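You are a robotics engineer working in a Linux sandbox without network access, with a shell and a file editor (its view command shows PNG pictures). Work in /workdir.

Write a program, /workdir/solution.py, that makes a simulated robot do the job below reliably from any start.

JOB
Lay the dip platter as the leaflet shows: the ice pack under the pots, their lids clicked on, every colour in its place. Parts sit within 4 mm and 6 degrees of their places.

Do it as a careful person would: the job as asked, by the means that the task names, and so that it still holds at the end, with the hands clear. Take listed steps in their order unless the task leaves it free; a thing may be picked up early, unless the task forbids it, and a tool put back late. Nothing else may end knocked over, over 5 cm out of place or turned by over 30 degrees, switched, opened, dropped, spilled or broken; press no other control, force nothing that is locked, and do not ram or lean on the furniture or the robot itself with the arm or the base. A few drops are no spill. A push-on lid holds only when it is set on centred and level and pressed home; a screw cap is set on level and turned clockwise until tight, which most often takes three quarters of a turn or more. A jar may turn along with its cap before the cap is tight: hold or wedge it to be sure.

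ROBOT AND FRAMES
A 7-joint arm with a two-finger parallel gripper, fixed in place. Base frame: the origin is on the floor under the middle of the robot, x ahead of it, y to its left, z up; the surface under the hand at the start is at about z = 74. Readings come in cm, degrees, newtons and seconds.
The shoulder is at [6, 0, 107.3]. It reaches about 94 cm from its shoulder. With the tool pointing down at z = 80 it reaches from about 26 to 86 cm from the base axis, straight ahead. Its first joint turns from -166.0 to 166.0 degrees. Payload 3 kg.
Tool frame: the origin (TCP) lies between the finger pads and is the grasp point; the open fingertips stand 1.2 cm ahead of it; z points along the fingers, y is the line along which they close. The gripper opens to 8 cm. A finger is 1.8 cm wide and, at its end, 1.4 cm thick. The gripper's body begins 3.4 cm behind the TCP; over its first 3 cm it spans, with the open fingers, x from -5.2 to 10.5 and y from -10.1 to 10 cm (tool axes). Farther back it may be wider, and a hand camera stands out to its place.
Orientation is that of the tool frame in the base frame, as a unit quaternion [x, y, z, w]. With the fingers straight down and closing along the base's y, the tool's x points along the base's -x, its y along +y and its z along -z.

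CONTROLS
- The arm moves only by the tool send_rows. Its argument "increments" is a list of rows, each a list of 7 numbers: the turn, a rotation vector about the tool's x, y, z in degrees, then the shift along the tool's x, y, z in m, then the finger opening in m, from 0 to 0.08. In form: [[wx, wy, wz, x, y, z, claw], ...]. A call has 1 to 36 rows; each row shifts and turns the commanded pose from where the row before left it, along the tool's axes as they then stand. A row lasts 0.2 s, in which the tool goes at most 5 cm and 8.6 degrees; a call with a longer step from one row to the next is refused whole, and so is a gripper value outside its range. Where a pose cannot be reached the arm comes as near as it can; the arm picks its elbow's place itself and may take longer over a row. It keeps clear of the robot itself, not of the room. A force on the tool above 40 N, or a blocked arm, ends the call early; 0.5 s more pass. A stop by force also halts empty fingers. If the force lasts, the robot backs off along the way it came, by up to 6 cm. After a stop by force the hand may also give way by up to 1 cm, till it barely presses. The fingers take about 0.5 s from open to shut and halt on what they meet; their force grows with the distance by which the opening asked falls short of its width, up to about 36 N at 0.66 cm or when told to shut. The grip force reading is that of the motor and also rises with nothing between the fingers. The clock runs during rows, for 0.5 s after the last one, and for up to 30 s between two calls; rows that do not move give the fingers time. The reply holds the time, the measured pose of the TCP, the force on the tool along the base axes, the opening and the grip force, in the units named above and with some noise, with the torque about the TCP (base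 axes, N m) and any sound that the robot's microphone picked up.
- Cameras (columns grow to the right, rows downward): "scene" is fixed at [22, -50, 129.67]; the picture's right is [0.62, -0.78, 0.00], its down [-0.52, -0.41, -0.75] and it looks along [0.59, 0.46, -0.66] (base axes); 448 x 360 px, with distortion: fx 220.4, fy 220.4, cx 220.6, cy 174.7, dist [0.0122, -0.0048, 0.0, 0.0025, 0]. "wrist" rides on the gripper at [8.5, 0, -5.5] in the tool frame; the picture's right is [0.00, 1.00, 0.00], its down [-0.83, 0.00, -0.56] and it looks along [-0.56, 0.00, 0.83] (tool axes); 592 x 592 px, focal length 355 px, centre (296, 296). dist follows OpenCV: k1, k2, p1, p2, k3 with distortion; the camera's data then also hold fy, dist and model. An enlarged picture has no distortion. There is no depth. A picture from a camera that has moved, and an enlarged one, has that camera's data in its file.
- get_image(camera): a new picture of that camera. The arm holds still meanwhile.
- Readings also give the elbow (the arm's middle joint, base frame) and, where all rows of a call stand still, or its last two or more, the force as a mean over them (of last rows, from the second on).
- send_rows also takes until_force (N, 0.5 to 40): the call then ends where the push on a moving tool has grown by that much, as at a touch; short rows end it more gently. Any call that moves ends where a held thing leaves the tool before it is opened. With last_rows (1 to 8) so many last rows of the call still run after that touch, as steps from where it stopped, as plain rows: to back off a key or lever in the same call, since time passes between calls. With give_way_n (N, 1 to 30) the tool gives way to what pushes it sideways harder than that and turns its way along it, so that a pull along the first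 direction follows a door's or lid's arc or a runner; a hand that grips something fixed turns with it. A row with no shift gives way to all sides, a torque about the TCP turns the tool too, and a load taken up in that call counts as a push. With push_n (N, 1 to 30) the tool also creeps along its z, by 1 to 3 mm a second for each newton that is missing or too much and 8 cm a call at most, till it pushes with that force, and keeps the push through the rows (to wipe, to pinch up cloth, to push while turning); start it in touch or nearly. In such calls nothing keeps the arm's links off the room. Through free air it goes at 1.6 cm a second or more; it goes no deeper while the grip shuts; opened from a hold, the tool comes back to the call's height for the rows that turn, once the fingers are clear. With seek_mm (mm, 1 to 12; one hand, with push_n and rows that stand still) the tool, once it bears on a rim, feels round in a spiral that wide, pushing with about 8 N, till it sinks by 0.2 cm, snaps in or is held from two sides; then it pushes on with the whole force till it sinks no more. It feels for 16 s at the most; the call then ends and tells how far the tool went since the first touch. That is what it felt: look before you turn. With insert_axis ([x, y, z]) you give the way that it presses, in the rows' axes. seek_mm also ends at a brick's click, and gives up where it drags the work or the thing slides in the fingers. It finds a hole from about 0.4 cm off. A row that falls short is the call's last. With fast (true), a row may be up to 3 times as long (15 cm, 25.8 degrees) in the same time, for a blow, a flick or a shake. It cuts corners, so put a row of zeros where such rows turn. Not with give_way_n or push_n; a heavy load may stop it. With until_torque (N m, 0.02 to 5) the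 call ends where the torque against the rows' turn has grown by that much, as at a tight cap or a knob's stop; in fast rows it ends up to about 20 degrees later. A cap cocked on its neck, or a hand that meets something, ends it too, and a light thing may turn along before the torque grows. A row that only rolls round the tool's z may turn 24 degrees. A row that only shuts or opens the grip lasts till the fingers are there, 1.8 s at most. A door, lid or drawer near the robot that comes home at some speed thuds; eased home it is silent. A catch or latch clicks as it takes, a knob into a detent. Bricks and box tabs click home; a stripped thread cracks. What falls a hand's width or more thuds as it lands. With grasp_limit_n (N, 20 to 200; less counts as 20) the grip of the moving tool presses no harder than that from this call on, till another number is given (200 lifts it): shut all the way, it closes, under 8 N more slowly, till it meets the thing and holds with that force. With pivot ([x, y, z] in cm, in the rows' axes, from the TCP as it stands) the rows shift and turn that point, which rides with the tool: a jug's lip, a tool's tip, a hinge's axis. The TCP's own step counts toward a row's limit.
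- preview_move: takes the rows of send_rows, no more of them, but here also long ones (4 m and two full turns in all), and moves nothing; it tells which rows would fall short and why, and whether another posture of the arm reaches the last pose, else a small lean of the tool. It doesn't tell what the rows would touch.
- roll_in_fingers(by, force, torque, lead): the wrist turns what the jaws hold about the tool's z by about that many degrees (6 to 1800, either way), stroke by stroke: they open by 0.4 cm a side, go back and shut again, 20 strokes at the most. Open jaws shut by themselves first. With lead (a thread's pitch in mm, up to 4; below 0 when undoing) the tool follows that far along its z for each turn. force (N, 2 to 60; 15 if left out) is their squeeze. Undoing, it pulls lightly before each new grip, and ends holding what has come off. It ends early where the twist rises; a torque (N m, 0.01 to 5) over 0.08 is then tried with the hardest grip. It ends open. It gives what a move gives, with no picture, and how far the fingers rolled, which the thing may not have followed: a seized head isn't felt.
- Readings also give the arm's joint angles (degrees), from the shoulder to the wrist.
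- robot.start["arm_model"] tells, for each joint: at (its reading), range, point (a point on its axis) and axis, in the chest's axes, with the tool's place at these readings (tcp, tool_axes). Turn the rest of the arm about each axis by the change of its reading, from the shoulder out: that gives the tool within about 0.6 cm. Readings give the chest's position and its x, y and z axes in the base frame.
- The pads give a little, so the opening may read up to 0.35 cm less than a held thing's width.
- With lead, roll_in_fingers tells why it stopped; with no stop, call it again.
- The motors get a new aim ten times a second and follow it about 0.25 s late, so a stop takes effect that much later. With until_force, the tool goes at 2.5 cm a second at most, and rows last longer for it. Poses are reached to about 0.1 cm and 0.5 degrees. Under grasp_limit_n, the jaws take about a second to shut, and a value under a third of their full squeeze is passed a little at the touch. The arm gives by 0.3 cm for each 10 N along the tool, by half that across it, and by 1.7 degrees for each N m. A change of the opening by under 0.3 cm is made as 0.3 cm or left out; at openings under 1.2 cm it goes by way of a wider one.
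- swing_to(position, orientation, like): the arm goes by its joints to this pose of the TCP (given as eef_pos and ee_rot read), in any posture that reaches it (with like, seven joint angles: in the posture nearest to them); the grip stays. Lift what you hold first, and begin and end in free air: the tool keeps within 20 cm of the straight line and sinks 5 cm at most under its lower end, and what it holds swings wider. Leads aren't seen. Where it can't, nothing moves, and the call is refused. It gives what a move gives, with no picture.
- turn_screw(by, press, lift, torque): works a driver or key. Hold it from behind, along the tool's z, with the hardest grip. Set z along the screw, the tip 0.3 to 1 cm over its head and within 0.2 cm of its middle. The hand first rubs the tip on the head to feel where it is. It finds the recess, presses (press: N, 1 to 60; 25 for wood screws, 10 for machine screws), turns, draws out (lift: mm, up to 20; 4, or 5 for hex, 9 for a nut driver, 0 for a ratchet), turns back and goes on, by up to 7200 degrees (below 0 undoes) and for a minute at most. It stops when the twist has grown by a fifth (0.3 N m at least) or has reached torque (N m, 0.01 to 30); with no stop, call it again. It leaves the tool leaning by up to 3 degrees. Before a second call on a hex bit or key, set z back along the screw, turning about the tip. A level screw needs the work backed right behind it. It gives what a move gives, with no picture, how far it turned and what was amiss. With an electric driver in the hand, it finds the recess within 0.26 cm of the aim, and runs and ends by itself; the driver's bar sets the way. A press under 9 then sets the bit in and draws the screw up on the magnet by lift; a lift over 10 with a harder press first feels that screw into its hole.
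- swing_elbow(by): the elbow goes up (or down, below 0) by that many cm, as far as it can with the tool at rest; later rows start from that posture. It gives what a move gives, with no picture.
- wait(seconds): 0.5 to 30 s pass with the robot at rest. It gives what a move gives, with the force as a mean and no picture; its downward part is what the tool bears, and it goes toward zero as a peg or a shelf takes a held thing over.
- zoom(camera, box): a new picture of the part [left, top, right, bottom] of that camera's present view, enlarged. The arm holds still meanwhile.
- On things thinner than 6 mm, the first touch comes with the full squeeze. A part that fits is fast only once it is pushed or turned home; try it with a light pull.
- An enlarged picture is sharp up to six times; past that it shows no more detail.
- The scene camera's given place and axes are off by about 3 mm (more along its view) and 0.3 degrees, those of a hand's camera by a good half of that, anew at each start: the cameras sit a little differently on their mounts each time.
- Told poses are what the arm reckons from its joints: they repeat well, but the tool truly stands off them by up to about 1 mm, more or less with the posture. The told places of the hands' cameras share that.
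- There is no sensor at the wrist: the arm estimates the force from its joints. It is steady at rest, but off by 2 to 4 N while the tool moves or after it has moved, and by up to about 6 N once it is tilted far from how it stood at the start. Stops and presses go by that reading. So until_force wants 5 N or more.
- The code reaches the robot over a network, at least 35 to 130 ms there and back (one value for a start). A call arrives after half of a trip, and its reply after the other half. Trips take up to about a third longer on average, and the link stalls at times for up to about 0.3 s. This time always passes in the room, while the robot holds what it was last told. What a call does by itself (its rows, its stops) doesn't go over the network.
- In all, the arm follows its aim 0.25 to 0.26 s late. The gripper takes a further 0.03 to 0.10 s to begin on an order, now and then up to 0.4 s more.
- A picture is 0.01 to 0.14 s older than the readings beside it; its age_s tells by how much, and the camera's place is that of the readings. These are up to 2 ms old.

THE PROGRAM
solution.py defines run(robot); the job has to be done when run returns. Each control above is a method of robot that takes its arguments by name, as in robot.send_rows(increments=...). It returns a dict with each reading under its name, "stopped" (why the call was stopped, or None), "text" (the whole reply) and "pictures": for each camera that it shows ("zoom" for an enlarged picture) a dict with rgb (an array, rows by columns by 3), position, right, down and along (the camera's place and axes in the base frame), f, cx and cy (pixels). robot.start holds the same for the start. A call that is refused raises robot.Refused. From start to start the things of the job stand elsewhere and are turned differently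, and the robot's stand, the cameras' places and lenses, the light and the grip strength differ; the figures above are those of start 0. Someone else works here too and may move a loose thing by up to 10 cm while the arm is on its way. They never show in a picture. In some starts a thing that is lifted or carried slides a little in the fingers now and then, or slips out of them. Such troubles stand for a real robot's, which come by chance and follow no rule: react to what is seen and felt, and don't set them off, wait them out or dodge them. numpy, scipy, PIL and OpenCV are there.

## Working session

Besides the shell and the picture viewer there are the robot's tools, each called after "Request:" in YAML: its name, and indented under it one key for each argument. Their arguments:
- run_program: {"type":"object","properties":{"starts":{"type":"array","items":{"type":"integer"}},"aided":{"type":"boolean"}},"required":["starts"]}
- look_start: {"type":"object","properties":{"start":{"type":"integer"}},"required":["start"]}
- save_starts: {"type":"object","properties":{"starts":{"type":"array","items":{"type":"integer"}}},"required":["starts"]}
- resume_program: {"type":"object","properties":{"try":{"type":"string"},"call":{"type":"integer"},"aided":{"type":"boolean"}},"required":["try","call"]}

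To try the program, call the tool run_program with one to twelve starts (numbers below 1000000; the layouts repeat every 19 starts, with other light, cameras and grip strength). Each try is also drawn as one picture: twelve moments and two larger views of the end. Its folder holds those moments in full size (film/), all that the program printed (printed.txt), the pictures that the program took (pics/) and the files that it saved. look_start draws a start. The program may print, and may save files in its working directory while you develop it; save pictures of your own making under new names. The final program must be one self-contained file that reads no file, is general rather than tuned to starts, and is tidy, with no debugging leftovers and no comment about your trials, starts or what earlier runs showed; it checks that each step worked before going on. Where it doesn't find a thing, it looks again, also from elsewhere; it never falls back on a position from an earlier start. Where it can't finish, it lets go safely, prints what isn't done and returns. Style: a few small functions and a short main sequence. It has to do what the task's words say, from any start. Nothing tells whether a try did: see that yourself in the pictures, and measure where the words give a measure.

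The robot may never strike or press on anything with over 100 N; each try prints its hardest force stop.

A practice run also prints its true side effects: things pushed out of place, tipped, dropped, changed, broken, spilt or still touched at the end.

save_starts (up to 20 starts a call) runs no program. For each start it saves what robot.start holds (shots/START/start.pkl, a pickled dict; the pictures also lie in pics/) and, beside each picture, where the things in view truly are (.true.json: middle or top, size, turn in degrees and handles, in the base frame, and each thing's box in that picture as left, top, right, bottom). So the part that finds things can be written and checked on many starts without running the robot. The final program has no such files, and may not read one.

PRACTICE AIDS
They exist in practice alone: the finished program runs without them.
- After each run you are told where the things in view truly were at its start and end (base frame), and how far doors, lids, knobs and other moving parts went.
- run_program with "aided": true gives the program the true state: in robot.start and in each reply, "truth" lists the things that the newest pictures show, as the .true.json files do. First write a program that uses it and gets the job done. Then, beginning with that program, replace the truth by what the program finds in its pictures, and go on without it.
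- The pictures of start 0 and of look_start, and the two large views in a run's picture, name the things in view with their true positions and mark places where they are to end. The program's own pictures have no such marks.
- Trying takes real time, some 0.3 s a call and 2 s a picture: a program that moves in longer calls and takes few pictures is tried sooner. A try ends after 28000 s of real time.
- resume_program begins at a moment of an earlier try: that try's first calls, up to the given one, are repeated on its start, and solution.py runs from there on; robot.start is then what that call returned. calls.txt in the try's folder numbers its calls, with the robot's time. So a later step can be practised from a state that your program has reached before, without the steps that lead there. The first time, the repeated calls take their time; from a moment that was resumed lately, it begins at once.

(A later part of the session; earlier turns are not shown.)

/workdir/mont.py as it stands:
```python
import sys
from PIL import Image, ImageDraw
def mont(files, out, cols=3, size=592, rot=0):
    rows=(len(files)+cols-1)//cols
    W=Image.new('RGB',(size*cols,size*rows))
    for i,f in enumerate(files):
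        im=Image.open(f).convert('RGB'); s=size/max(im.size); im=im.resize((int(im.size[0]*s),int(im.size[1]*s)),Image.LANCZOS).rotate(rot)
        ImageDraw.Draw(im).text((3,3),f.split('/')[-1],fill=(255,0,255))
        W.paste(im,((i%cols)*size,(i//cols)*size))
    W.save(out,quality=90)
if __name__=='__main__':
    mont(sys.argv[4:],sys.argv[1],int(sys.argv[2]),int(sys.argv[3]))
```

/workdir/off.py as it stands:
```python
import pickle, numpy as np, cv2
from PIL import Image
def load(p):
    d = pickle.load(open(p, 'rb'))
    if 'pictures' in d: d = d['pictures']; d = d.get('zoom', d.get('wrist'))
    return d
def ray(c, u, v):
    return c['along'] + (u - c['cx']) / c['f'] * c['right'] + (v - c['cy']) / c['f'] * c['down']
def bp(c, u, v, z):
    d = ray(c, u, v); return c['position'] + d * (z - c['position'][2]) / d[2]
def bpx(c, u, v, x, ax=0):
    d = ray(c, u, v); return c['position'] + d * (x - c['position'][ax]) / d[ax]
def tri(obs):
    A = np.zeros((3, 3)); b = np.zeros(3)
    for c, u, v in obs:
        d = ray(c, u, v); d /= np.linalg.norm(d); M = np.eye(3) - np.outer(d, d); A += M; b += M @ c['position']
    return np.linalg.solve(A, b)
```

View /workdir/view/a.png

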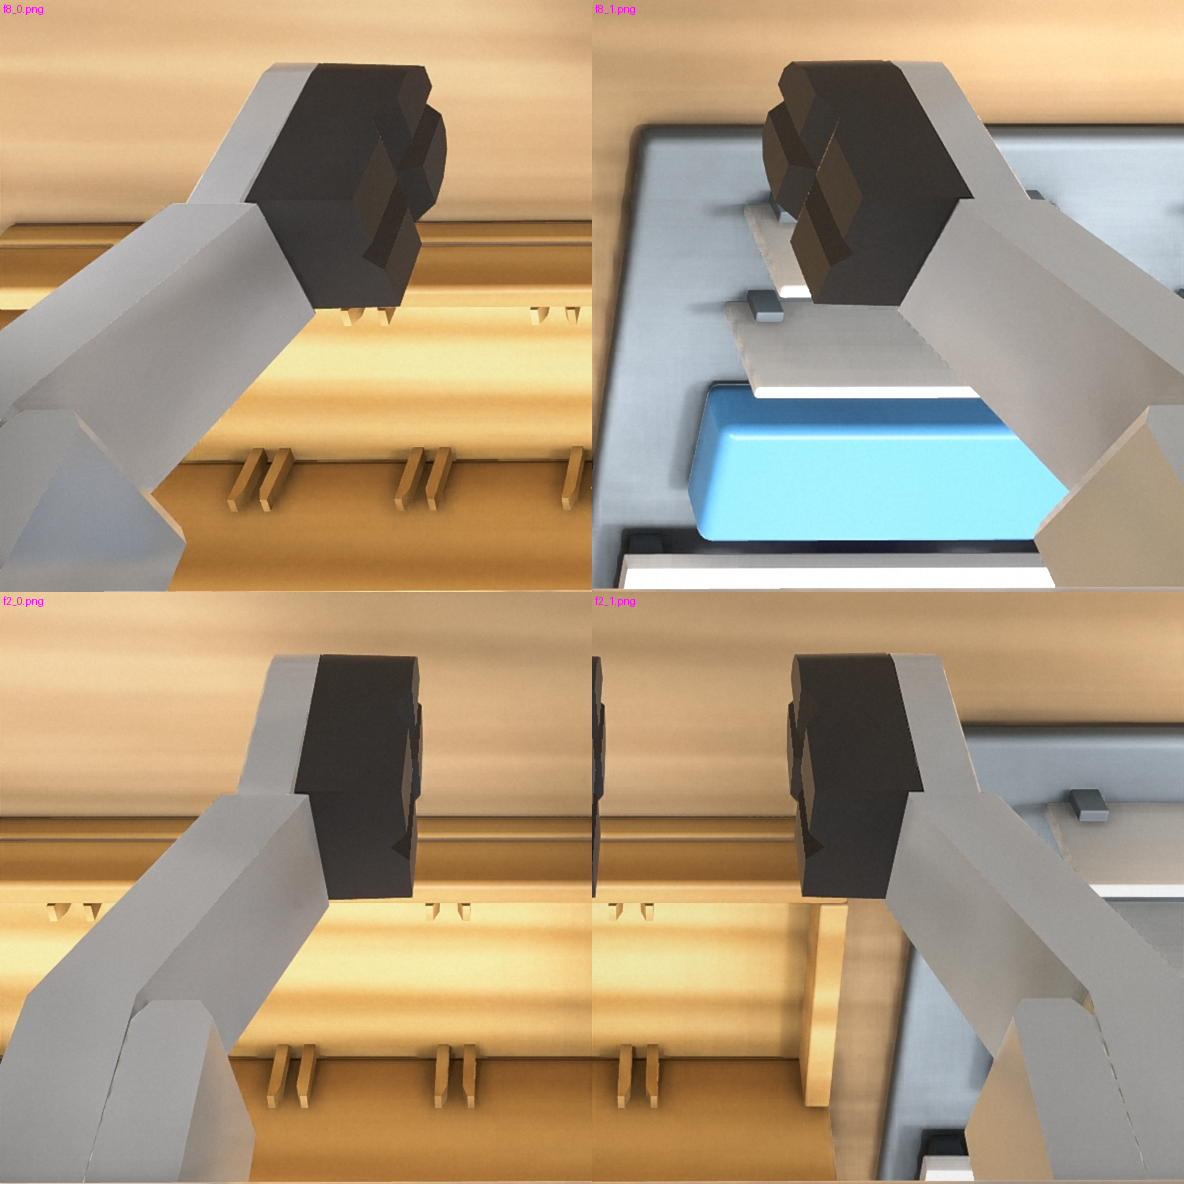

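View /workdir/view/b.png

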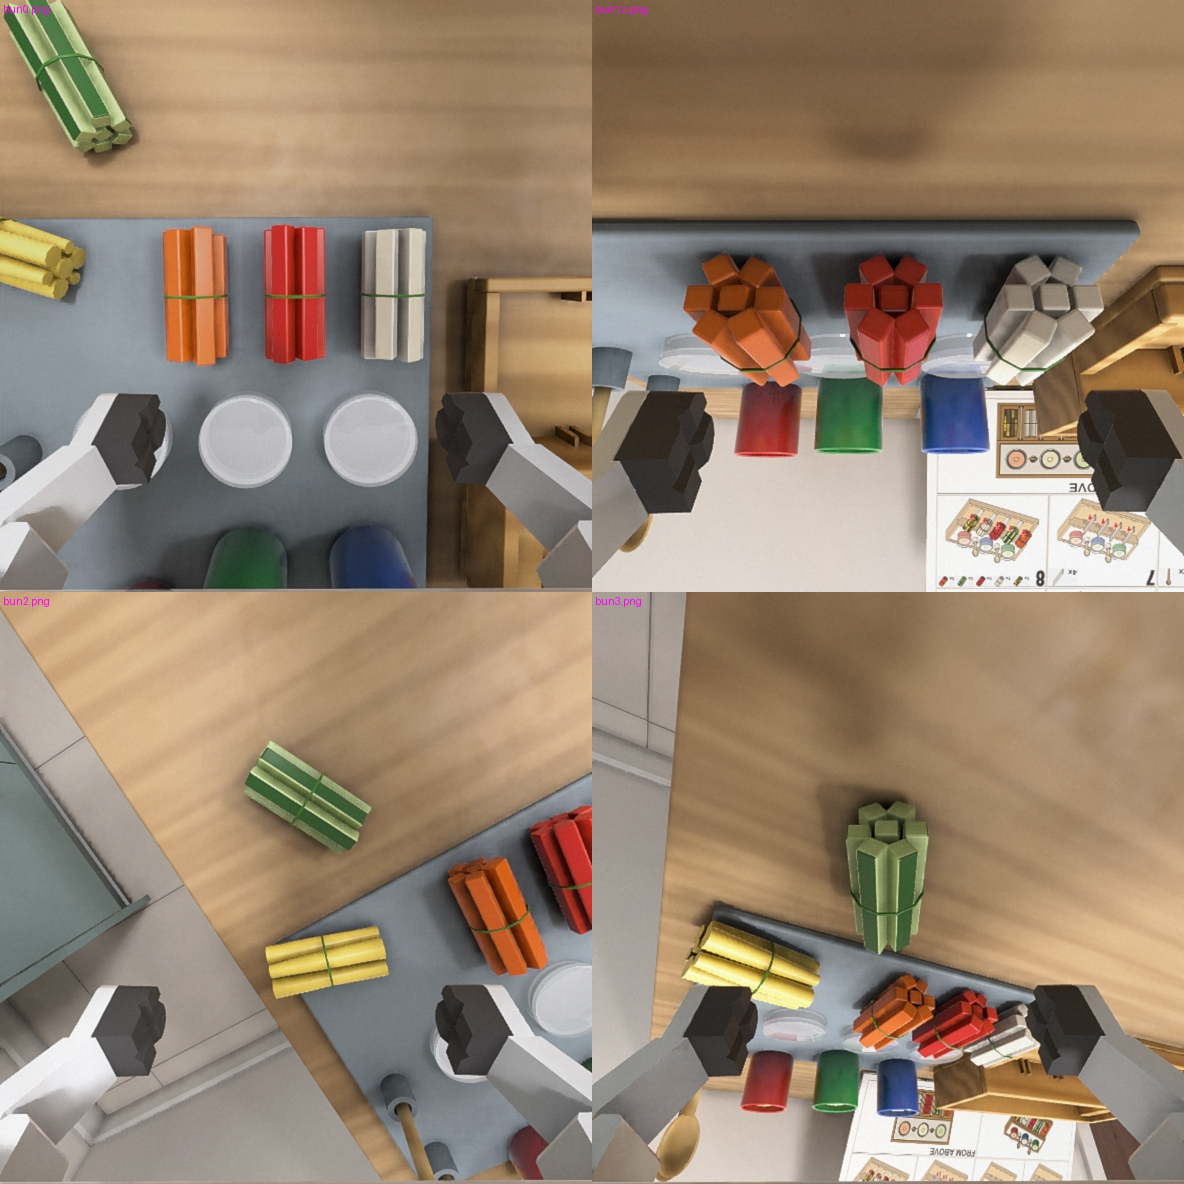

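```bash
cd /workdir && python3 -c "
from off import *
from scipy.spatial.transform import Rotation as Rot
np.set_printoptions(precision=3,suppress=True)
R='runs/006_start0/'
def tool(c,dy):
    c=dict(c); c['position']=np.array([8.5,dy,-5.5]); c['right']=np.array([0,1.,0]); c['down']=np.array([-0.8267,0,-0.5626]); c['along']=np.array([-0.5626,0,0.8267]); return c
for side,s,V in [(0,-1,dict(A=(244,202,296,201),B=(315,310,329,308),C=(273,64,273,65),D=(319,65,321,64),E=(174,204,219,204),E2=(188,203,238,202),F=(258,203,308,203),G=(76,411,200,408),H=(186,542,255,543),I=(401,306,412,305),T=(424,66,416,66))),
 (1,1,dict(A=(381,198,331,199),B=(307,306,294,306),C=(350,63,348,64),D=(298,61,300,62),E=(448,199,406,203),F=(367,199,317,201),G=(557,406,429,407),H=(442,535,373,539),I=(221,303,211,304),T=(202,62,204,64)))]:
    a=tool(load(R+f'f8_{side}.pkl'),-s*4.005); b=tool(load(R+f'f2_{side}.pkl'),-s*1.0)
    for k,(u,v,u2,v2) in V.items(): print(side,k,tri([(a,u,v),(b,u2,v2)]))
s=pickle.load(open('shots/0/start.pkl','rb'))
import glob
out=[]
for i in range(19):
    s=pickle.load(open(f'shots/{i}/start.pkl','rb')); c=s['pictures']['wrist']; Rt=Rot.from_quat(s['ee_rot']).as_matrix()
    out.append(np.r_[Rt.T@(c['position']-s['eef_pos']),Rt.T@c['along'],Rt.T@c['right']])
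print(np.mean(out,0).round(4),np.std(out,0))
"

```

```text
0 A [ 0.996 -0.767 -0.624]
0 B [-0.79  -0.665 -0.61 ]
0 C [ 0.834 -1.308  1.011]
0 D [ 0.88  -0.811  0.971]
0 E [ 0.827 -1.481 -0.538]
0 E2 [ 0.945 -1.281 -0.6  ]
0 F [ 0.945 -0.672 -0.605]
0 G [ 1.042 -1.155 -2.293]
0 H [-0.967 -1.019 -2.434]
0 I [-0.848  0.133 -0.546]
0 T [0.605 0.118 1.185]
1 A [ 0.98   1.079 -0.585]
1 B [-0.788  0.969 -0.582]
1 C [0.894 1.585 0.972]
1 D [0.807 1.13  1.072]
1 E [ 0.798  1.787 -0.491]
1 F [ 0.973  0.956 -0.595]
1 G [ 1.147  1.39  -2.319]
1 H [-0.91   1.309 -2.415]
1 I [-0.855  0.173 -0.522]
1 T [0.795 0.149 1.062]
[ 8.521  0.008 -5.479 -0.562  0.     0.827 -0.     1.    -0.   ] [0.04  0.057 0.015 0.001 0.001 0.001 0.001 0.    0.001]
```

```bash
mkdir -p /workdir/src && cd /workdir && cat > src/10_geometry.py <<'EOF'
# ---------------------------------------------------------------- poses (4 x 4, cm)

EX, EY, EZ = np.eye(3)


def pose(place=(0, 0, 0), axes=None):
    m = np.eye(4)
    m[:3, 3] = place
    if axes is not None:
        m[:3, :3] = axes
    return m


def turn(axis, degrees):
    return Rotation.from_rotvec(np.radians(degrees) * np.asarray(axis, float)).as_matrix()


def flat(x=0.0, y=0.0, z=0.0, yaw=0.0):
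    return pose((x, y, z), turn(EZ, yaw))


def carry(m, points):
    return np.asarray(points, float) @ m[:3, :3].T + m[:3, 3]


def unit(v):
    return v / np.maximum(np.linalg.norm(v, axis=-1, keepdims=True), 1e-9)


def dot(a, b):
    return np.sum(a * b, axis=-1)


def wrap(angle, period=360.0):
    return (angle + period / 2) % period - period / 2


def yaw_of(m):
    return np.degrees(np.arctan2(m[1, 0] - m[0, 1], m[0, 0] + m[1, 1]))


def tilt_of(m):
    return np.degrees(np.arccos(np.clip(m[2, 2], -1, 1)))


def turn_between(a, b):
    """The rotation vector (degrees, base axes) that takes pose a to pose b."""
    return np.degrees(Rotation.from_matrix(b[:3, :3] @ a[:3, :3].T).as_rotvec())


def gap(a, b):
    """How far two poses are apart, in cm and in degrees."""
    return norm(b[:3, 3] - a[:3, 3]), norm(turn_between(a, b))


def shifted(m, by):
    return pose(m[:3, 3] + by, m[:3, :3])


def nudged(m, step):
    """The pose shifted by step[:3] and turned about its origin by step[3:] degrees."""
    return pose(m[:3, 3] + step[:3], Rotation.from_rotvec(np.radians(step[3:])).as_matrix() @ m[:3, :3])


# ---------------------------------------------------------------- wire models

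class Shape:
    """The edges of a thing that show in a picture, and the solids that hide what is behind it."""

    def __init__(self):
        self.samples = np.zeros((0, 13))      # point, way, two face normals, rounding
        self.boxes, self.drums, self.sides = [], [], []

    def _add(self, points, ways, face_a, face_b, rounding):
        columns = [np.broadcast_to(c, points.shape) for c in (points, ways, face_a, face_b)]
        self.samples = np.vstack([self.samples, np.hstack(columns + [np.full((len(points), 1), rounding)])])

    def line(self, a, b, face_a=EZ, face_b=EZ, rounding=0.0, spacing=0.45):
        a, b = np.array(a, float), np.array(b, float)
        count = max(2, int(norm(b - a) / spacing + 0.37))
        points = a + np.outer((np.arange(count) + 1) / (count + 1), b - a)
        self._add(points - rounding * (face_a + face_b), unit(b - a), face_a, face_b, rounding)
        return self

    def ring(self, x, y, z, radius, up=1, out=1):
        angle = np.linspace(0, 2 * np.pi, max(16, int(16 * radius + 0.37)), endpoint=False)
        radial = np.column_stack([np.cos(angle), np.sin(angle), 0 * angle])
        self._add(radius * radial + (x, y, z), np.cross(EZ, radial), up * EZ, out * radial, 0.0)
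        return self

    def box(self, a, b, edges="", rounding=0.0, spacing=0.45):
        """A block between two corners; edges holds 't' (top), 'u' (upright) and 'b' (bottom)."""
        low, high = np.minimum(a, b).astype(float), np.maximum(a, b).astype(float)
        self.boxes.append((low, high))
        for way in range(3):
            i, j = [k for k in range(3) if k != way]
            for si, sj in product((-1, 1), repeat=2):
                if ("u" if way == 2 else "t" if sj > 0 else "b") in edges:
                    start = low.copy()
                    start[i], start[j] = (low, high)[si > 0][i], (low, high)[sj > 0][j]
                    end = start + np.eye(3)[way] * (high - low)
                    self.line(start, end, si * np.eye(3)[i], sj * np.eye(3)[j], rounding, spacing)
        return self

    def drum(self, x, y, low, high, radius, sides=True):
        self.drums.append((x, y, low, high, radius))
        if sides:
            self.sides += [(x, y, z, radius) for z in np.linspace(low, high, int((high - low) / 0.35 + 3.37))[1:-1]]
        return self

    def outline(self, eye):
        """Points on the edges as seen from eye, the edges' ways, and which of them face the eye."""
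        points, ways, face_a, face_b = np.split(self.samples[:, :12], 4, axis=1)
        sight = eye - points
        see_a, see_b = dot(sight, face_a) > 0, dot(sight, face_b) > 0
        across = unit(np.cross(ways, sight))
        across *= np.sign(dot(across, face_a + face_b))[:, None]
        bulge = np.where((see_a & see_b)[:, None], unit(face_a + face_b), across)
        points, facing = points + self.samples[:, 12:] * bulge, see_a | see_b
        if self.sides:
            axis, radius = np.hsplit(np.array(self.sides), [3])
            sight = (eye - axis) * (1, 1, 0)
            near = np.minimum(radius / norm(sight, axis=1, keepdims=True), 1)
            across = np.cross(EZ, unit(sight)) * np.sqrt(1 - near ** 2)
            points = np.vstack([points] + [axis + radius * (near * unit(sight) + s * across) for s in (-1, 1)])
            ways = np.vstack([ways, np.tile(EZ, (2 * len(axis), 1))])
            facing = np.concatenate([facing, np.tile(near[:, 0] < 0.9, 2)])
        return points, ways, facing

    def hides(self, eye, points, margin):
        """Which points lie behind the solids, grown by margin."""
        sight = eye - points
        sight[np.abs(sight) < 1e-9] = 1e-9
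        hidden = np.zeros(len(points), bool)
        for low, high in self.boxes:
            a, b = (low - margin - points) / sight, (high + margin - points) / sight
            hidden |= np.maximum(np.minimum(a, b).max(1), 0) < np.minimum(np.maximum(a, b).min(1), 1)
        for x, y, low, high, radius in self.drums:
            a, b = (low - margin - points[:, 2]) / sight[:, 2], (high + margin - points[:, 2]) / sight[:, 2]
            first, last = np.maximum(np.minimum(a, b), 0), np.minimum(np.maximum(a, b), 1)
            off, way = points[:, :2] - (x, y), sight[:, :2]
            nearest = np.clip(-dot(off, way) / dot(way, way), first, last)
            hidden |= (first < last) & (norm(off + nearest[:, None] * way, axis=1) < radius + margin)
        return hidden
EOF
cat > src/00_head.py <<'EOF'
"""Lays the dip platter in the order and the colours that its leaflet shows."""
from itertools import permutations, product

import cv2
import numpy as np
from numpy.linalg import inv, norm
from scipy.spatial.transform import Rotation
EOF
cat > calib1.py <<'EOF'
exec(open('src/00_head.py').read()); exec(open('src/10_geometry.py').read())
from off import load
from PIL import Image
import sys
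np.set_printoptions(precision=3,suppress=True,linewidth=160)
CAM = pose((8.5,0,-5.5), np.array([[0,1,0],[-0.8267,0,-0.5626],[-0.5626,0,0.8267]]).T)
def hand(w):
    s=Shape()
    for k in (-1,1):
        s.box((-0.95,k*(w/2-0.15),-0.7),(0.95,k*(w/2+1.5),1.2))
        s.box((-1,k*(w/2+0.6),-1.5),(1,k*(w/2+2.2),-0.6)); s.box((-1.1,k*(w/2+0.9),-3.6),(1.1,k*(w/2+2.8),-1.4))
    return s
class V:
    def __init__(s,c,name=''):
        s.c=c; s.name=name; s.im=cv2.GaussianBlur(c['rgb'].astype(np.float32),(0,0),0.8)
        s.told=pose(c['position'],np.column_stack([c['right'],c['down'],c['along']])); s.tool=s.told@inv(CAM)
    def cam(s,fix): return s.told@pose(fix[:3],Rotation.from_rotvec(np.radians(fix[3:])).as_matrix())
    def project(s,P,fix):
        q=carry(inv(s.cam(fix)),P); return q[:,:2]/q[:,2:]*s.c['f']+(s.c['cx']-.5,s.c['cy']-.5)
def match(v,shape,T,fix,reach,others=(),own=-0.06):
    eye=v.cam(fix)[:3,3]; e=carry(inv(T),eye)
    p,w,ok=shape.outline(e); ok&=~shape.hides(e,p,own)
    P=carry(T,p); W=w@T[:3,:3].T
    for sh,M in list(others)+([(hand(8),v.tool)] if own>-1 else []): ok&=~sh.hides(carry(inv(M),eye),carry(inv(M),P),0.1)
    uv=v.project(P,fix); t=unit(v.project(P+0.01*W,fix)-uv); n=t[:,::-1]*(1,-1)
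    ok&=(uv>reach+3).all(1)&(uv<589-reach).all(1)&(carry(inv(v.cam(fix)),P)[:,2]>1)
    o=np.arange(-reach-1,reach+1.01,0.5)
    pr=0
    for a in (-2,0,2):
        g=(uv[:,None]+n[:,None]*o[None,:,None]+a*t[:,None]).astype(np.float32)
        pr=pr+cv2.remap(v.im,g[...,0],g[...,1],cv2.INTER_CUBIC)/3
    gr=norm(pr[:,2:]-pr[:,:-2],axis=2); o=o[1:-1]
    pk=(gr[:,1:-1]>=gr[:,2:])&(gr[:,1:-1]>gr[:,:-2])
    sc=pk*gr[:,1:-1]*np.exp(-0.5*(o[1:-1]/(0.6*reach))**2)
    k=sc.argmax(1)+1; i=np.arange(len(k))
    a,b,c=gr[i,k-1],gr[i,k],gr[i,k+1]
    d=o[k]+0.5*np.clip(0.5*(a-c)/np.minimum(a-2*b+c,-1e-6),-1,1)
    ok&=(sc.max(1)>4)
    return ok,uv+n*d[:,None],n,uv
def solve(views,scene,par,sig,reaches,own=-0.06):
    names=list(sig); x0=np.array([par[k] for k in names],float); x=x0.copy(); S=np.array([sig[k] for k in names])
    def get(x):
        p=dict(par); p.update(zip(names,x)); return p
    for reach in reaches:
        p=get(x); things=scene(p); fix=np.array([p['c%d'%i] for i in range(6)])
        M=[(v,j,match(v,sh,T,fix,reach*(v.c['f']/355)**0.7,[t for k,t in enumerate(things) if k!=j],own)) for v in views for j,(sh,T) in enumerate(things)]
        M=[m for m in M if m[2][0].any()]
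        def res(x):
            p=get(x); th=scene(p); fix=np.array([p['c%d'%i] for i in range(6)]); r=[]
            for v,j,(ok,q,n,_) in M:
                sh,T=th[j]; P=carry(T,sh.outline(carry(inv(T),v.cam(fix)[:3,3]))[0])
                r.append(dot(v.project(P[ok],fix)-q[ok],n[ok])/(v.c['f']/355)**0.7)
            return np.concatenate(r)
        r=res(x); J=np.column_stack([(res(x+1e-4*e)-r)/1e-4 for e in np.eye(len(x))]); d=np.zeros(len(x))
        for it in range(6):
            w=1/(1+((r+J@d)/max(0.6,reach/4))**2)**2/4
            H=J.T@(J*w[:,None])+np.diag(1/S**2); d=-np.linalg.solve(H,J.T@(w*r)+(x-x0)/S**2)
        x=x+d
    r=r+J@d
    print('n',len(r),'med',np.median(abs(r)).round(2),'inl',(abs(r)<1).mean().round(2))
    print('  '.join('%s=%.3f(%.3f)'%(k,v,s) for k,v,s in zip(names,x,np.sqrt(np.diag(inv(H))))))
    p=get(x); ims={}
    for v,j,(ok,q,n,uv) in M:
        im=ims.setdefault(v.name,cv2.resize(v.c['rgb'],None,fx=2,fy=2,interpolation=cv2.INTER_CUBIC))
        for a,b in zip(uv[ok],q[ok]): cv2.circle(im,tuple(np.round((a*2+.5)*16).astype(int)),24,(0,255,0) if norm(a-b)<(v.c['f']/355)**0.7 else (255,0,255),-1,cv2.LINE_AA,4)
    for k,im in ims.items(): Image.fromarray(im).save('view/o_%s.png'%k)
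    return p
def views(run,names): return [V(load(f'runs/{run}/{n}.pkl'),n) for n in names.split()]
FIX={'c%d'%i:0.0 for i in range(6)}; FIX['c0']=-0.15; FS={'c%d'%i:(0.2 if i<3 else 0.2) for i in range(6)}
EOF
cat > c_holder.py <<'EOF'
from calib1 import *
def scene(p):
    h=Shape().box((-p['hw'],-p['hl'],0),(p['hw'],p['hl'],p['ht']),'tb')
    for y in (-1,0,1): h.ring(0,y*p['pitch'],p['ht'],p['hr'],out=-1)
    for y in (-1,1):
        h.ring(0,y*p['sy'],p['st'],p['so']).ring(0,y*p['sy'],p['st'],p['si'],out=-1).drum(0,y*p['sy'],p['ht'],p['st'],p['so'])
    ice=Shape().box((-p['iw'],-p['il'],0),(p['iw'],p['il'],p['ih']),'t',p['ib'])
    out=[(h,flat(p['x'],p['y'],p['z'],p['yaw'])),(ice,flat(p['ix'],p['iy'],74.8,p['yaw']))]
    for x in (56.5,60.5):
        for y in (29.5,42.5): out.append((Shape().box((-p['dw'],-p['dl'],0),(p['dw'],p['dl'],p['dh']),'tu',0.04),flat(x+p['dx'],y+p['dy'],74.8,p['yaw'])))
    return out
par=dict(FIX,x=75.5,y=36,z=75.8,yaw=0,hw=4.05,hl=13.05,ht=0.4,pitch=8.6,hr=2.55,sy=4.3,st=2.8,so=0.85,si=0.55,iw=2.8,il=11,ih=1.8,ib=0.25,ix=66.7,iy=36,dw=.2,dl=4.45,dh=2.8,dx=0,dy=0)
sig=dict(FS,**{k:0.3 for k in 'x y z yaw hw hl ht pitch hr sy st so si iw il ih ib ix iy dw dl dh dx dy'.split()})
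vs=views('006_start0','hold0 hold1 hold2 hold3 hold4 hold5')+views('004_start0','l0 l0z0 l1 l2')
p=solve(vs,scene,par,sig,[6,6,4,4,3,2,2])
EOF
time python3 c_holder.py; python3 mont.py view/a.png 2 800 view/o_hold0.png view/o_hold1.png view/o_hold5.png view/o_l0z0.png
```

```text
n 4714 med 0.19 inl 0.92
c0=-0.134(0.013)  c1=0.060(0.022)  c2=0.123(0.019)  c3=0.085(0.043)  c4=0.025(0.031)  c5=0.157(0.025)  x=75.451(0.006)  y=36.068(0.005)  z=75.793(0.019)  yaw=0.016(0.035)  hw=4.049(0.006)  hl=13.037(0.012)  ht=0.455(0.014)  pitch=8.792(0.011)  hr=2.518(0.005)  sy=4.393(0.009)  st=2.666(0.020)  so=0.897(0.009)  si=0.526(0.009)  iw=2.793(0.023)  il=10.970(0.213)  ih=1.788(0.100)  ib=0.413(0.263)  ix=66.660(0.010)  iy=36.030(0.213)  dw=0.200(0.004)  dl=4.429(0.008)  dh=2.729(0.019)  dx=-0.038(0.007)  dy=0.059(0.010)
real	0m8.713s
user	0m9.438s
sys	0m0.140s
```

View /workdir/view/a.png

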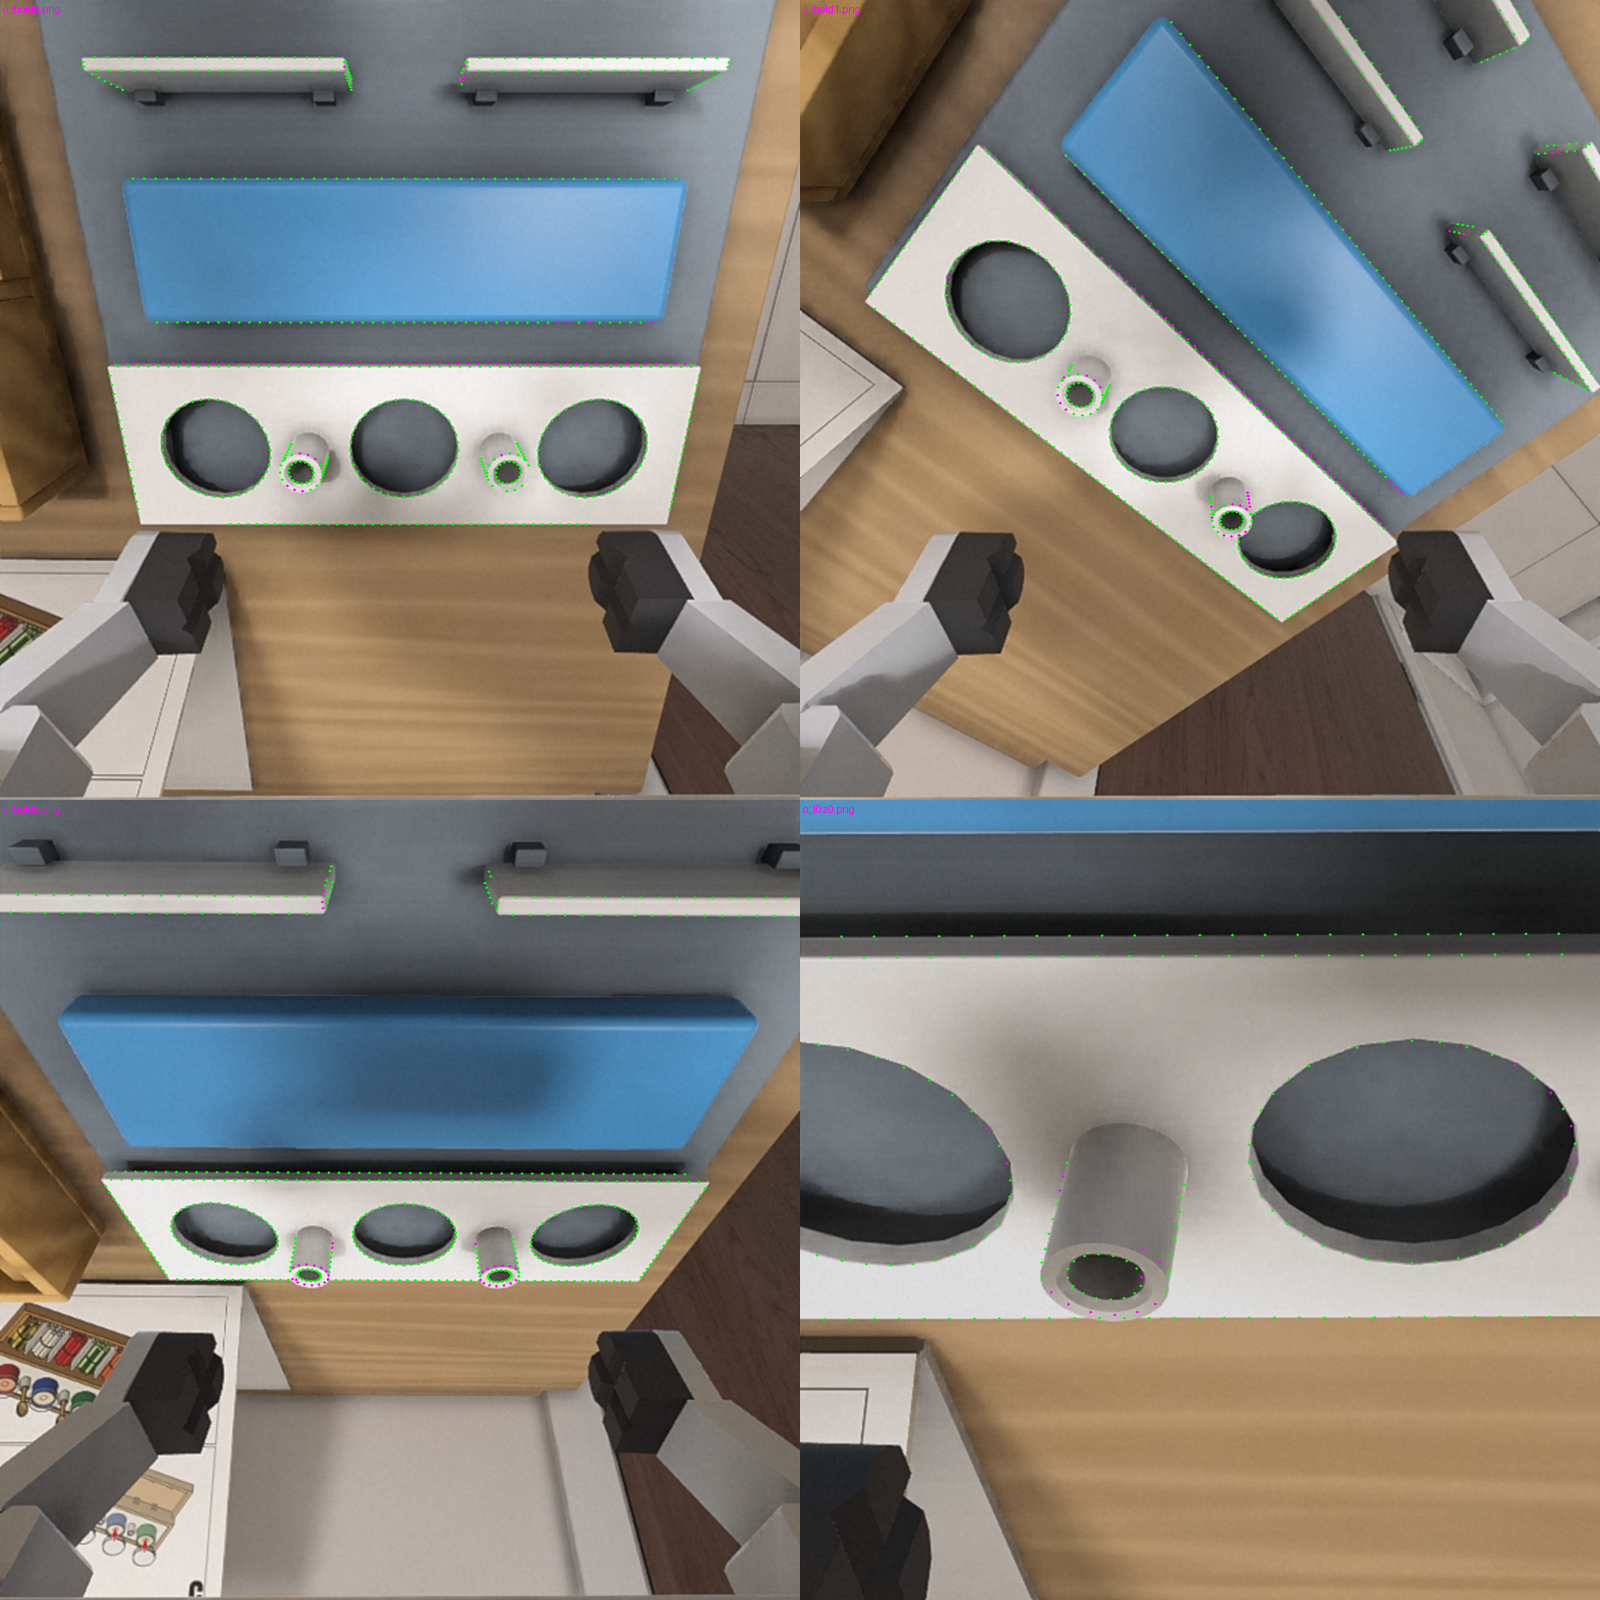

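```bash
cd /workdir && sed -i 's/self.boxes.append((low, high))/self.boxes.append((low + 0.3 * rounding, high - 0.3 * rounding))/' src/10_geometry.py && sed -i "s/ring(0,y\*p\['sy'\],p\['st'\],p\['si'\],out=-1)/ring(0,y*p['sy'],p['st2'],p['si'],out=-1)/; s/st=2.8,/st=2.8,st2=2.65,pitch2=0,/; s/pitch=8.6/pitch=8.8/; s/sy=4.3/sy=4.4/; s/sy st so/sy st st2 so/; s/so=0.85/so=0.9/" c_holder.py && python3 c_holder.py
cat > c_plat.py <<'EOF'
from calib1 import *
def scene(p):
    s=Shape(); b=p['b']; L=p['L']; Li=p['Li']; H=p['H']; h=p['h']
    s.box((p['m0'],-L,0),(p['m1'],L,H),'t',b).box((p['r0'],-L,0),(p['r1'],L,H),'t',b).box((p['f0'],-L,0),(p['f1'],L,h),'t',b)
    s.box((-10,-14,0),(10,14,p['fl']-0.1))
    for k in (-1,1):
        s.box((p['m1'],k*Li,0),(p['r0'],k*L,H),'t',b).box((p['f1'],k*Li,0),(p['m0'],k*L,h),'t',b)
        s.box((p['m1'],k*p['ly'],0),(p['r0'],k*Li,p['lz']))
        s.line((p['m1'],k*p['ly'],p['lz']),(p['r0'],k*p['ly'],p['lz']),EZ,-k*EY,b)
        s.line((p['m1'],k*p['ly'],p['fl']),(p['r0'],k*p['ly'],p['fl']),EZ,EZ)
        s.line((p['f1'],k*Li,p['fl']),(p['m0'],k*Li,p['fl']),EZ,EZ)
        s.box((p['m1'],k*p['gy'],0),(p['g0'],k*p['ly'],p['gz']),'t',0.05).box((p['g1'],k*p['gy'],0),(p['r0'],k*p['ly'],p['gz']),'t',.05)
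    for y in (-1.5,-.5,.5,1.5):
        for k in (-1,1):
            y0=y*p['pitch']
            s.box((p['f1'],y0+k*p['si'],p['fl']),(p['f1']+p['sl'],y0+k*p['so'],p['sz']),'tu',0,0.25).box((p['m0']-p['sl'],y0+k*p['si'],p['fl']),(p['m0'],y0+k*p['so'],p['sz']),'tu',0,0.25)
    return [(s,flat(p['x'],p['y'],74,p['yaw']))]
par=dict(FIX,c0=-.134,c1=.06,c2=.123,c3=.085,c4=.025,c5=.157,x=67.76,y=5.55,yaw=-0.3,b=0.12,L=14,Li=13.2,H=4.8,h=2.4,m0=0,m1=0.8,r0=9.2,r1=10,f0=-10,f1=-9.2,fl=0.8,ly=11.2,lz=3.9,gy=7,g0=2,g1=8,gz=1.6,pitch=5.3,si=0.35,so=0.56,sl=0.65,sz=2.4)
sig=dict({k:0.003 for k in FS},**{k:0.3 for k in 'x y yaw b L Li H h m0 m1 r0 r1 f0 f1 fl ly lz gy g0 g1 gz pitch si so sl sz'.split()}); sig['r1']=sig['f0']=0.02; sig['b']=0.05
vs=views('006_start0','plat0 plat1 plat2 plat3')+views('004_start0','p0 p1 p0z0 p0z1 p0z2 p0z3 p0z4 p0z5 p1z0 p1z1 p1z2')
p=solve(vs,scene,par,sig,[5,5,4,4,3,2,2],-0.03)
EOF
time python3 c_plat.py; python3 mont.py view/a.png 2 800 view/o_plat0.png view/o_plat3.png view/o_p0z1.png view/o_p1z2.png
```

```text
n 5121 med 0.18 inl 0.94
c0=-0.133(0.013)  c1=0.059(0.020)  c2=0.124(0.018)  c3=0.080(0.040)  c4=0.024(0.031)  c5=0.159(0.025)  x=75.451(0.006)  y=36.068(0.005)  z=75.795(0.018)  yaw=0.006(0.034)  hw=4.049(0.006)  hl=13.035(0.012)  ht=0.455(0.013)  pitch=8.791(0.010)  hr=2.518(0.005)  sy=4.395(0.009)  st=2.778(0.019)  st2=2.650(0.300)  so=0.897(0.007)  si=0.550(0.300)  iw=2.795(0.011)  il=10.981(0.015)  ih=1.727(0.025)  ib=0.322(0.051)  ix=66.664(0.007)  iy=36.064(0.010)  dw=0.199(0.004)  dl=4.430(0.008)  dh=2.729(0.018)  dx=-0.037(0.007)  dy=0.060(0.010)
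n 6596 med 0.33 inl 0.88
c0=-0.133(0.002)  c1=0.059(0.003)  c2=0.123(0.003)  c3=0.085(0.003)  c4=0.025(0.003)  c5=0.157(0.003)  x=67.792(0.016)  y=5.507(0.004)  yaw=0.246(0.016)  b=0.101(0.020)  L=14.020(0.012)  Li=13.205(0.010)  H=4.707(0.012)  h=2.323(0.014)  m0=-0.030(0.017)  m1=0.775(0.017)  r0=9.134(0.020)  r1=9.987(0.017)  f0=-9.986(0.017)  f1=-9.205(0.017)  fl=0.818(0.019)  ly=11.302(0.012)  lz=3.919(0.022)  gy=6.985(0.034)  g0=1.861(0.025)  g1=8.023(0.029)  gz=1.587(0.027)  pitch=5.273(0.005)  si=0.261(0.008)  so=0.627(0.006)  sl=0.599(0.007)  sz=2.379(0.017)
real	0m13.175s
user	0m14.017s
sys	0m0.096s
```

View /workdir/view/a.png

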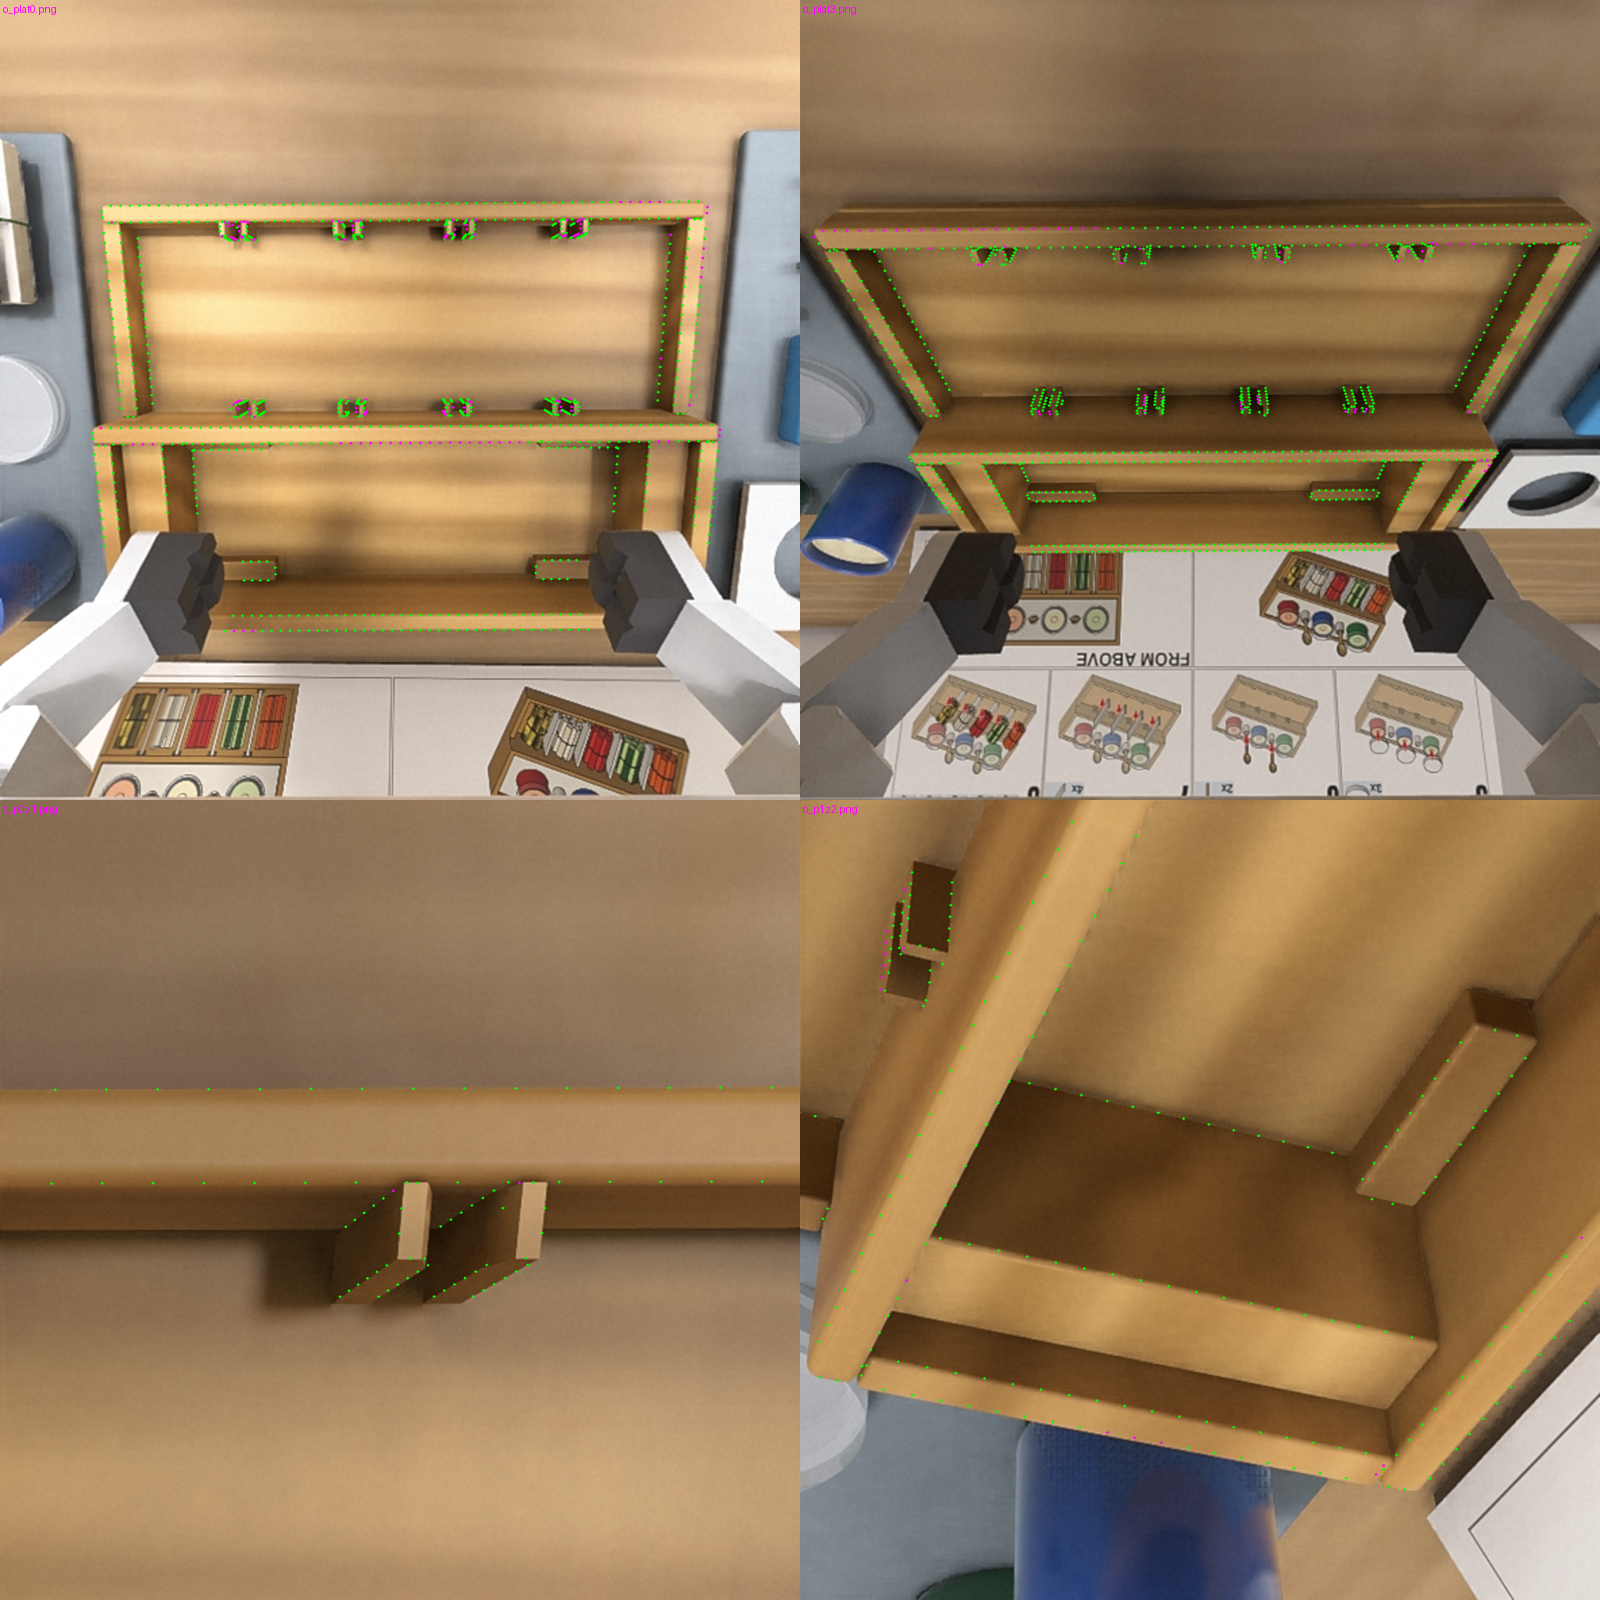

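```bash
cd /workdir && cat > c_right.py <<'EOF'
from calib1 import *
def scene(p):
    out=[]
    for y in (-15,-22.5,-30):
        s=Shape().ring(0,0,p['lh'],p['lr']).ring(0,0,p['lh2'],p['lr2'],out=-1).drum(0,0,0,p['lh'],p['lr'])
        s.ring(0,0,0.0,p['lr'],up=-1); s.drums=[]
        out.append((s,flat(67.6+p['lx'],y+p['ly'],74.8)))
    for y in (-15,-22.5):
        s=Shape().ring(0,0,p['ph'],p['pr']).ring(0,0,p['ph'],p['pr2'],out=-1).drum(0,0,0,p['ph'],p['pr']).ring(0,0,0,p['pr'],up=-1)
        out.append((s,flat(75.9+p['px'],y+p['py'],74.8)))
    for x in (68.6,76.1):
        s=Shape().ring(0,0,p['kh'],p['kr']).drum(0,0,0,p['kh'],p['kr']).drum(0,0,p['kh'],7.5,p['sr']); s.box((-.45,-1.2,7.5),(.45,1.2,11.2))
        out.append((s,flat(x+p['sx'],-36.5+p['sy'],74.8)))
    return out
par=dict(FIX,c0=-.134,c1=.06,c2=.123,c3=.085,c4=.025,c5=.157,lh=1.4,lr=2.7,lh2=1.2,lr2=2.45,lx=0,ly=0,ph=5.2,pr=2.4,pr2=2.2,px=0,py=0,kh=2.4,kr=0.95,sr=0.4,sx=0,sy=0)
sig=dict({k:0.003 for k in FS},**{k:0.3 for k in 'lh lr lh2 lr2 lx ly ph pr pr2 px py kh kr sr sx sy'.split()})
vs=views('006_start0','right0 right1 right2 right3 lid0 lid1 lid2 lid3 bun2')+views('004_start0','r0 r1 r0z0 r0z1 r1z0 r1z1')
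p=solve(vs,scene,par,sig,[4,4,3,3,2,2],-0.03)
fix=np.array([p['c%d'%i] for i in range(6)])
def bp(v,u,w,val,ax=2):
    C=v.cam(fix); d=C[:3,:3]@[(u-v.c['cx'])/v.c['f'],(w-v.c['cy'])/v.c['f'],1]; return C[:3,3]+d*(val-C[ax,3])/d[ax]
v=views('004_start0','r1z0')[0]
print('spoon',[bp(v,u,w-1184,68.6,0)-[68.6,-36.5,74.8] for u,w in [(272,1597),(315,1595),(221,1700),(342,1690),(296,1355),(333,1355)]])
O=np.array([68.1,5.5,74])
v=views('003_start0','left')[0]; print('left mat',[bp(v,592-u,592-(w-592),74.8)-O for u,w in [(93,1072),(499,1071),(111,825),(476,824)]])
v=views('003_start0','right')[0]; print('right mat',[bp(v,592-(u-592),592-(w-592),74.8)-O for u,w in [(722,1053),(1066,1000),(1050,765),(900,751),(736,820),(1000,1052)]])
def tri(obs):
    A=np.zeros((3,3)); b=np.zeros(3)
    for v,u,w in obs:
        C=v.cam(fix); d=unit(C[:3,:3]@[(u-v.c['cx'])/v.c['f'],(w-v.c['cy'])/v.c['f'],1]); M=np.eye(3)-np.outer(d,d); A+=M; b+=M@C[:3,3]
    return np.linalg.solve(A,b)
lf=views('003_start0','leaf')[0]; l=views('003_start0','left')[0]; r=views('003_start0','right')[0]
print('leaf BL',tri([(lf,592-117,592-413),(l,592-418,592-(690-592))])-O,'BR',tri([(lf,592-484,592-414),(r,592-(797-592),592-(724-592))])-O)
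h0=load('runs/004_start0/h3.pkl'); print({k:v for k,v in h0.items() if k!='rgb'})
sc=V(h0); 
def tri2(obs):
    A=np.zeros((3,3)); b=np.zeros(3)
    for v,u,w,f in obs:
        C=v.cam(f); d=unit(C[:3,:3]@[(u-v.c['cx'])/v.c['f'],(w-v.c['cy'])/v.c['f'],1]); M=np.eye(3)-np.outer(d,d); A+=M; b+=M@C[:3,3]
    return np.linalg.solve(A,b)
k=h0['rgb'].shape[1]/592
print('leaf TR',tri2([(lf,592-463,592-169,fix),(sc,447*k,(818-592)*k,0*fix)])-O)
print('TR by y',bp(lf,592-463,592-169,5.5-17,1)-O)
EOF
time python3 c_right.py; python3 mont.py view/a.png 3 600 view/o_right0.png view/o_lid0.png view/o_r0z0.png view/o_r1z1.png view/o_r0z1.png view/o_r1z0.png
```

```text
n 4349 med 0.4 inl 0.81
c0=-0.134(0.003)  c1=0.060(0.003)  c2=0.122(0.003)  c3=0.085(0.003)  c4=0.025(0.003)  c5=0.157(0.003)  lh=1.173(0.010)  lr=2.773(0.004)  lh2=1.026(0.016)  lr2=2.529(0.010)  lx=-0.028(0.007)  ly=0.048(0.005)  ph=5.097(0.018)  pr=2.398(0.008)  pr2=2.228(0.016)  px=-0.003(0.017)  py=0.066(0.008)  kh=2.173(0.019)  kr=1.095(0.010)  sr=0.441(0.007)  sx=-0.028(0.015)  sy=0.064(0.008)
spoon [array([ 0.   , -0.386,  7.686]), array([0.   , 0.535, 7.648]), array([ 0.   , -1.202,  9.633]), array([0.   , 1.234, 9.459]), array([ 0.   , -0.411,  2.003]), array([0.   , 0.518, 2.006])]
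left mat [array([-13.78 ,  44.306,   0.8  ]), array([-13.84,  16.86,   0.8 ]), array([ 3.656, 44.457,  0.8  ]), array([ 3.574, 16.905,  0.8  ])]
right mat [array([-13.827, -16.656,   0.8  ]), array([-10.063, -44.119,   0.8  ]), array([ 10.276, -44.484,   0.8  ]), array([ 11.733, -31.031,   0.8  ]), array([  5.336, -16.624,   0.8  ]), array([-13.965, -38.555,   0.8  ])]
leaf BL [15.256 20.411  0.45 ] BR [ 14.643 -21.577   0.633]
{'position': array([ 22.  , -50.  , 129.67]), 'right': array([ 0.621, -0.784,  0.   ]), 'down': array([-0.521, -0.413, -0.747]), 'along': array([ 0.586,  0.464, -0.664]), 'f': 440.7, 'cx': 223.7, 'cy': 347.7, 'age_s': 0.042}
leaf TR [ 30.009 -21.63   26.573]
TR by y [ 19.653 -17.     26.778]
real	0m13.260s
user	0m13.950s
sys	0m0.136s
```

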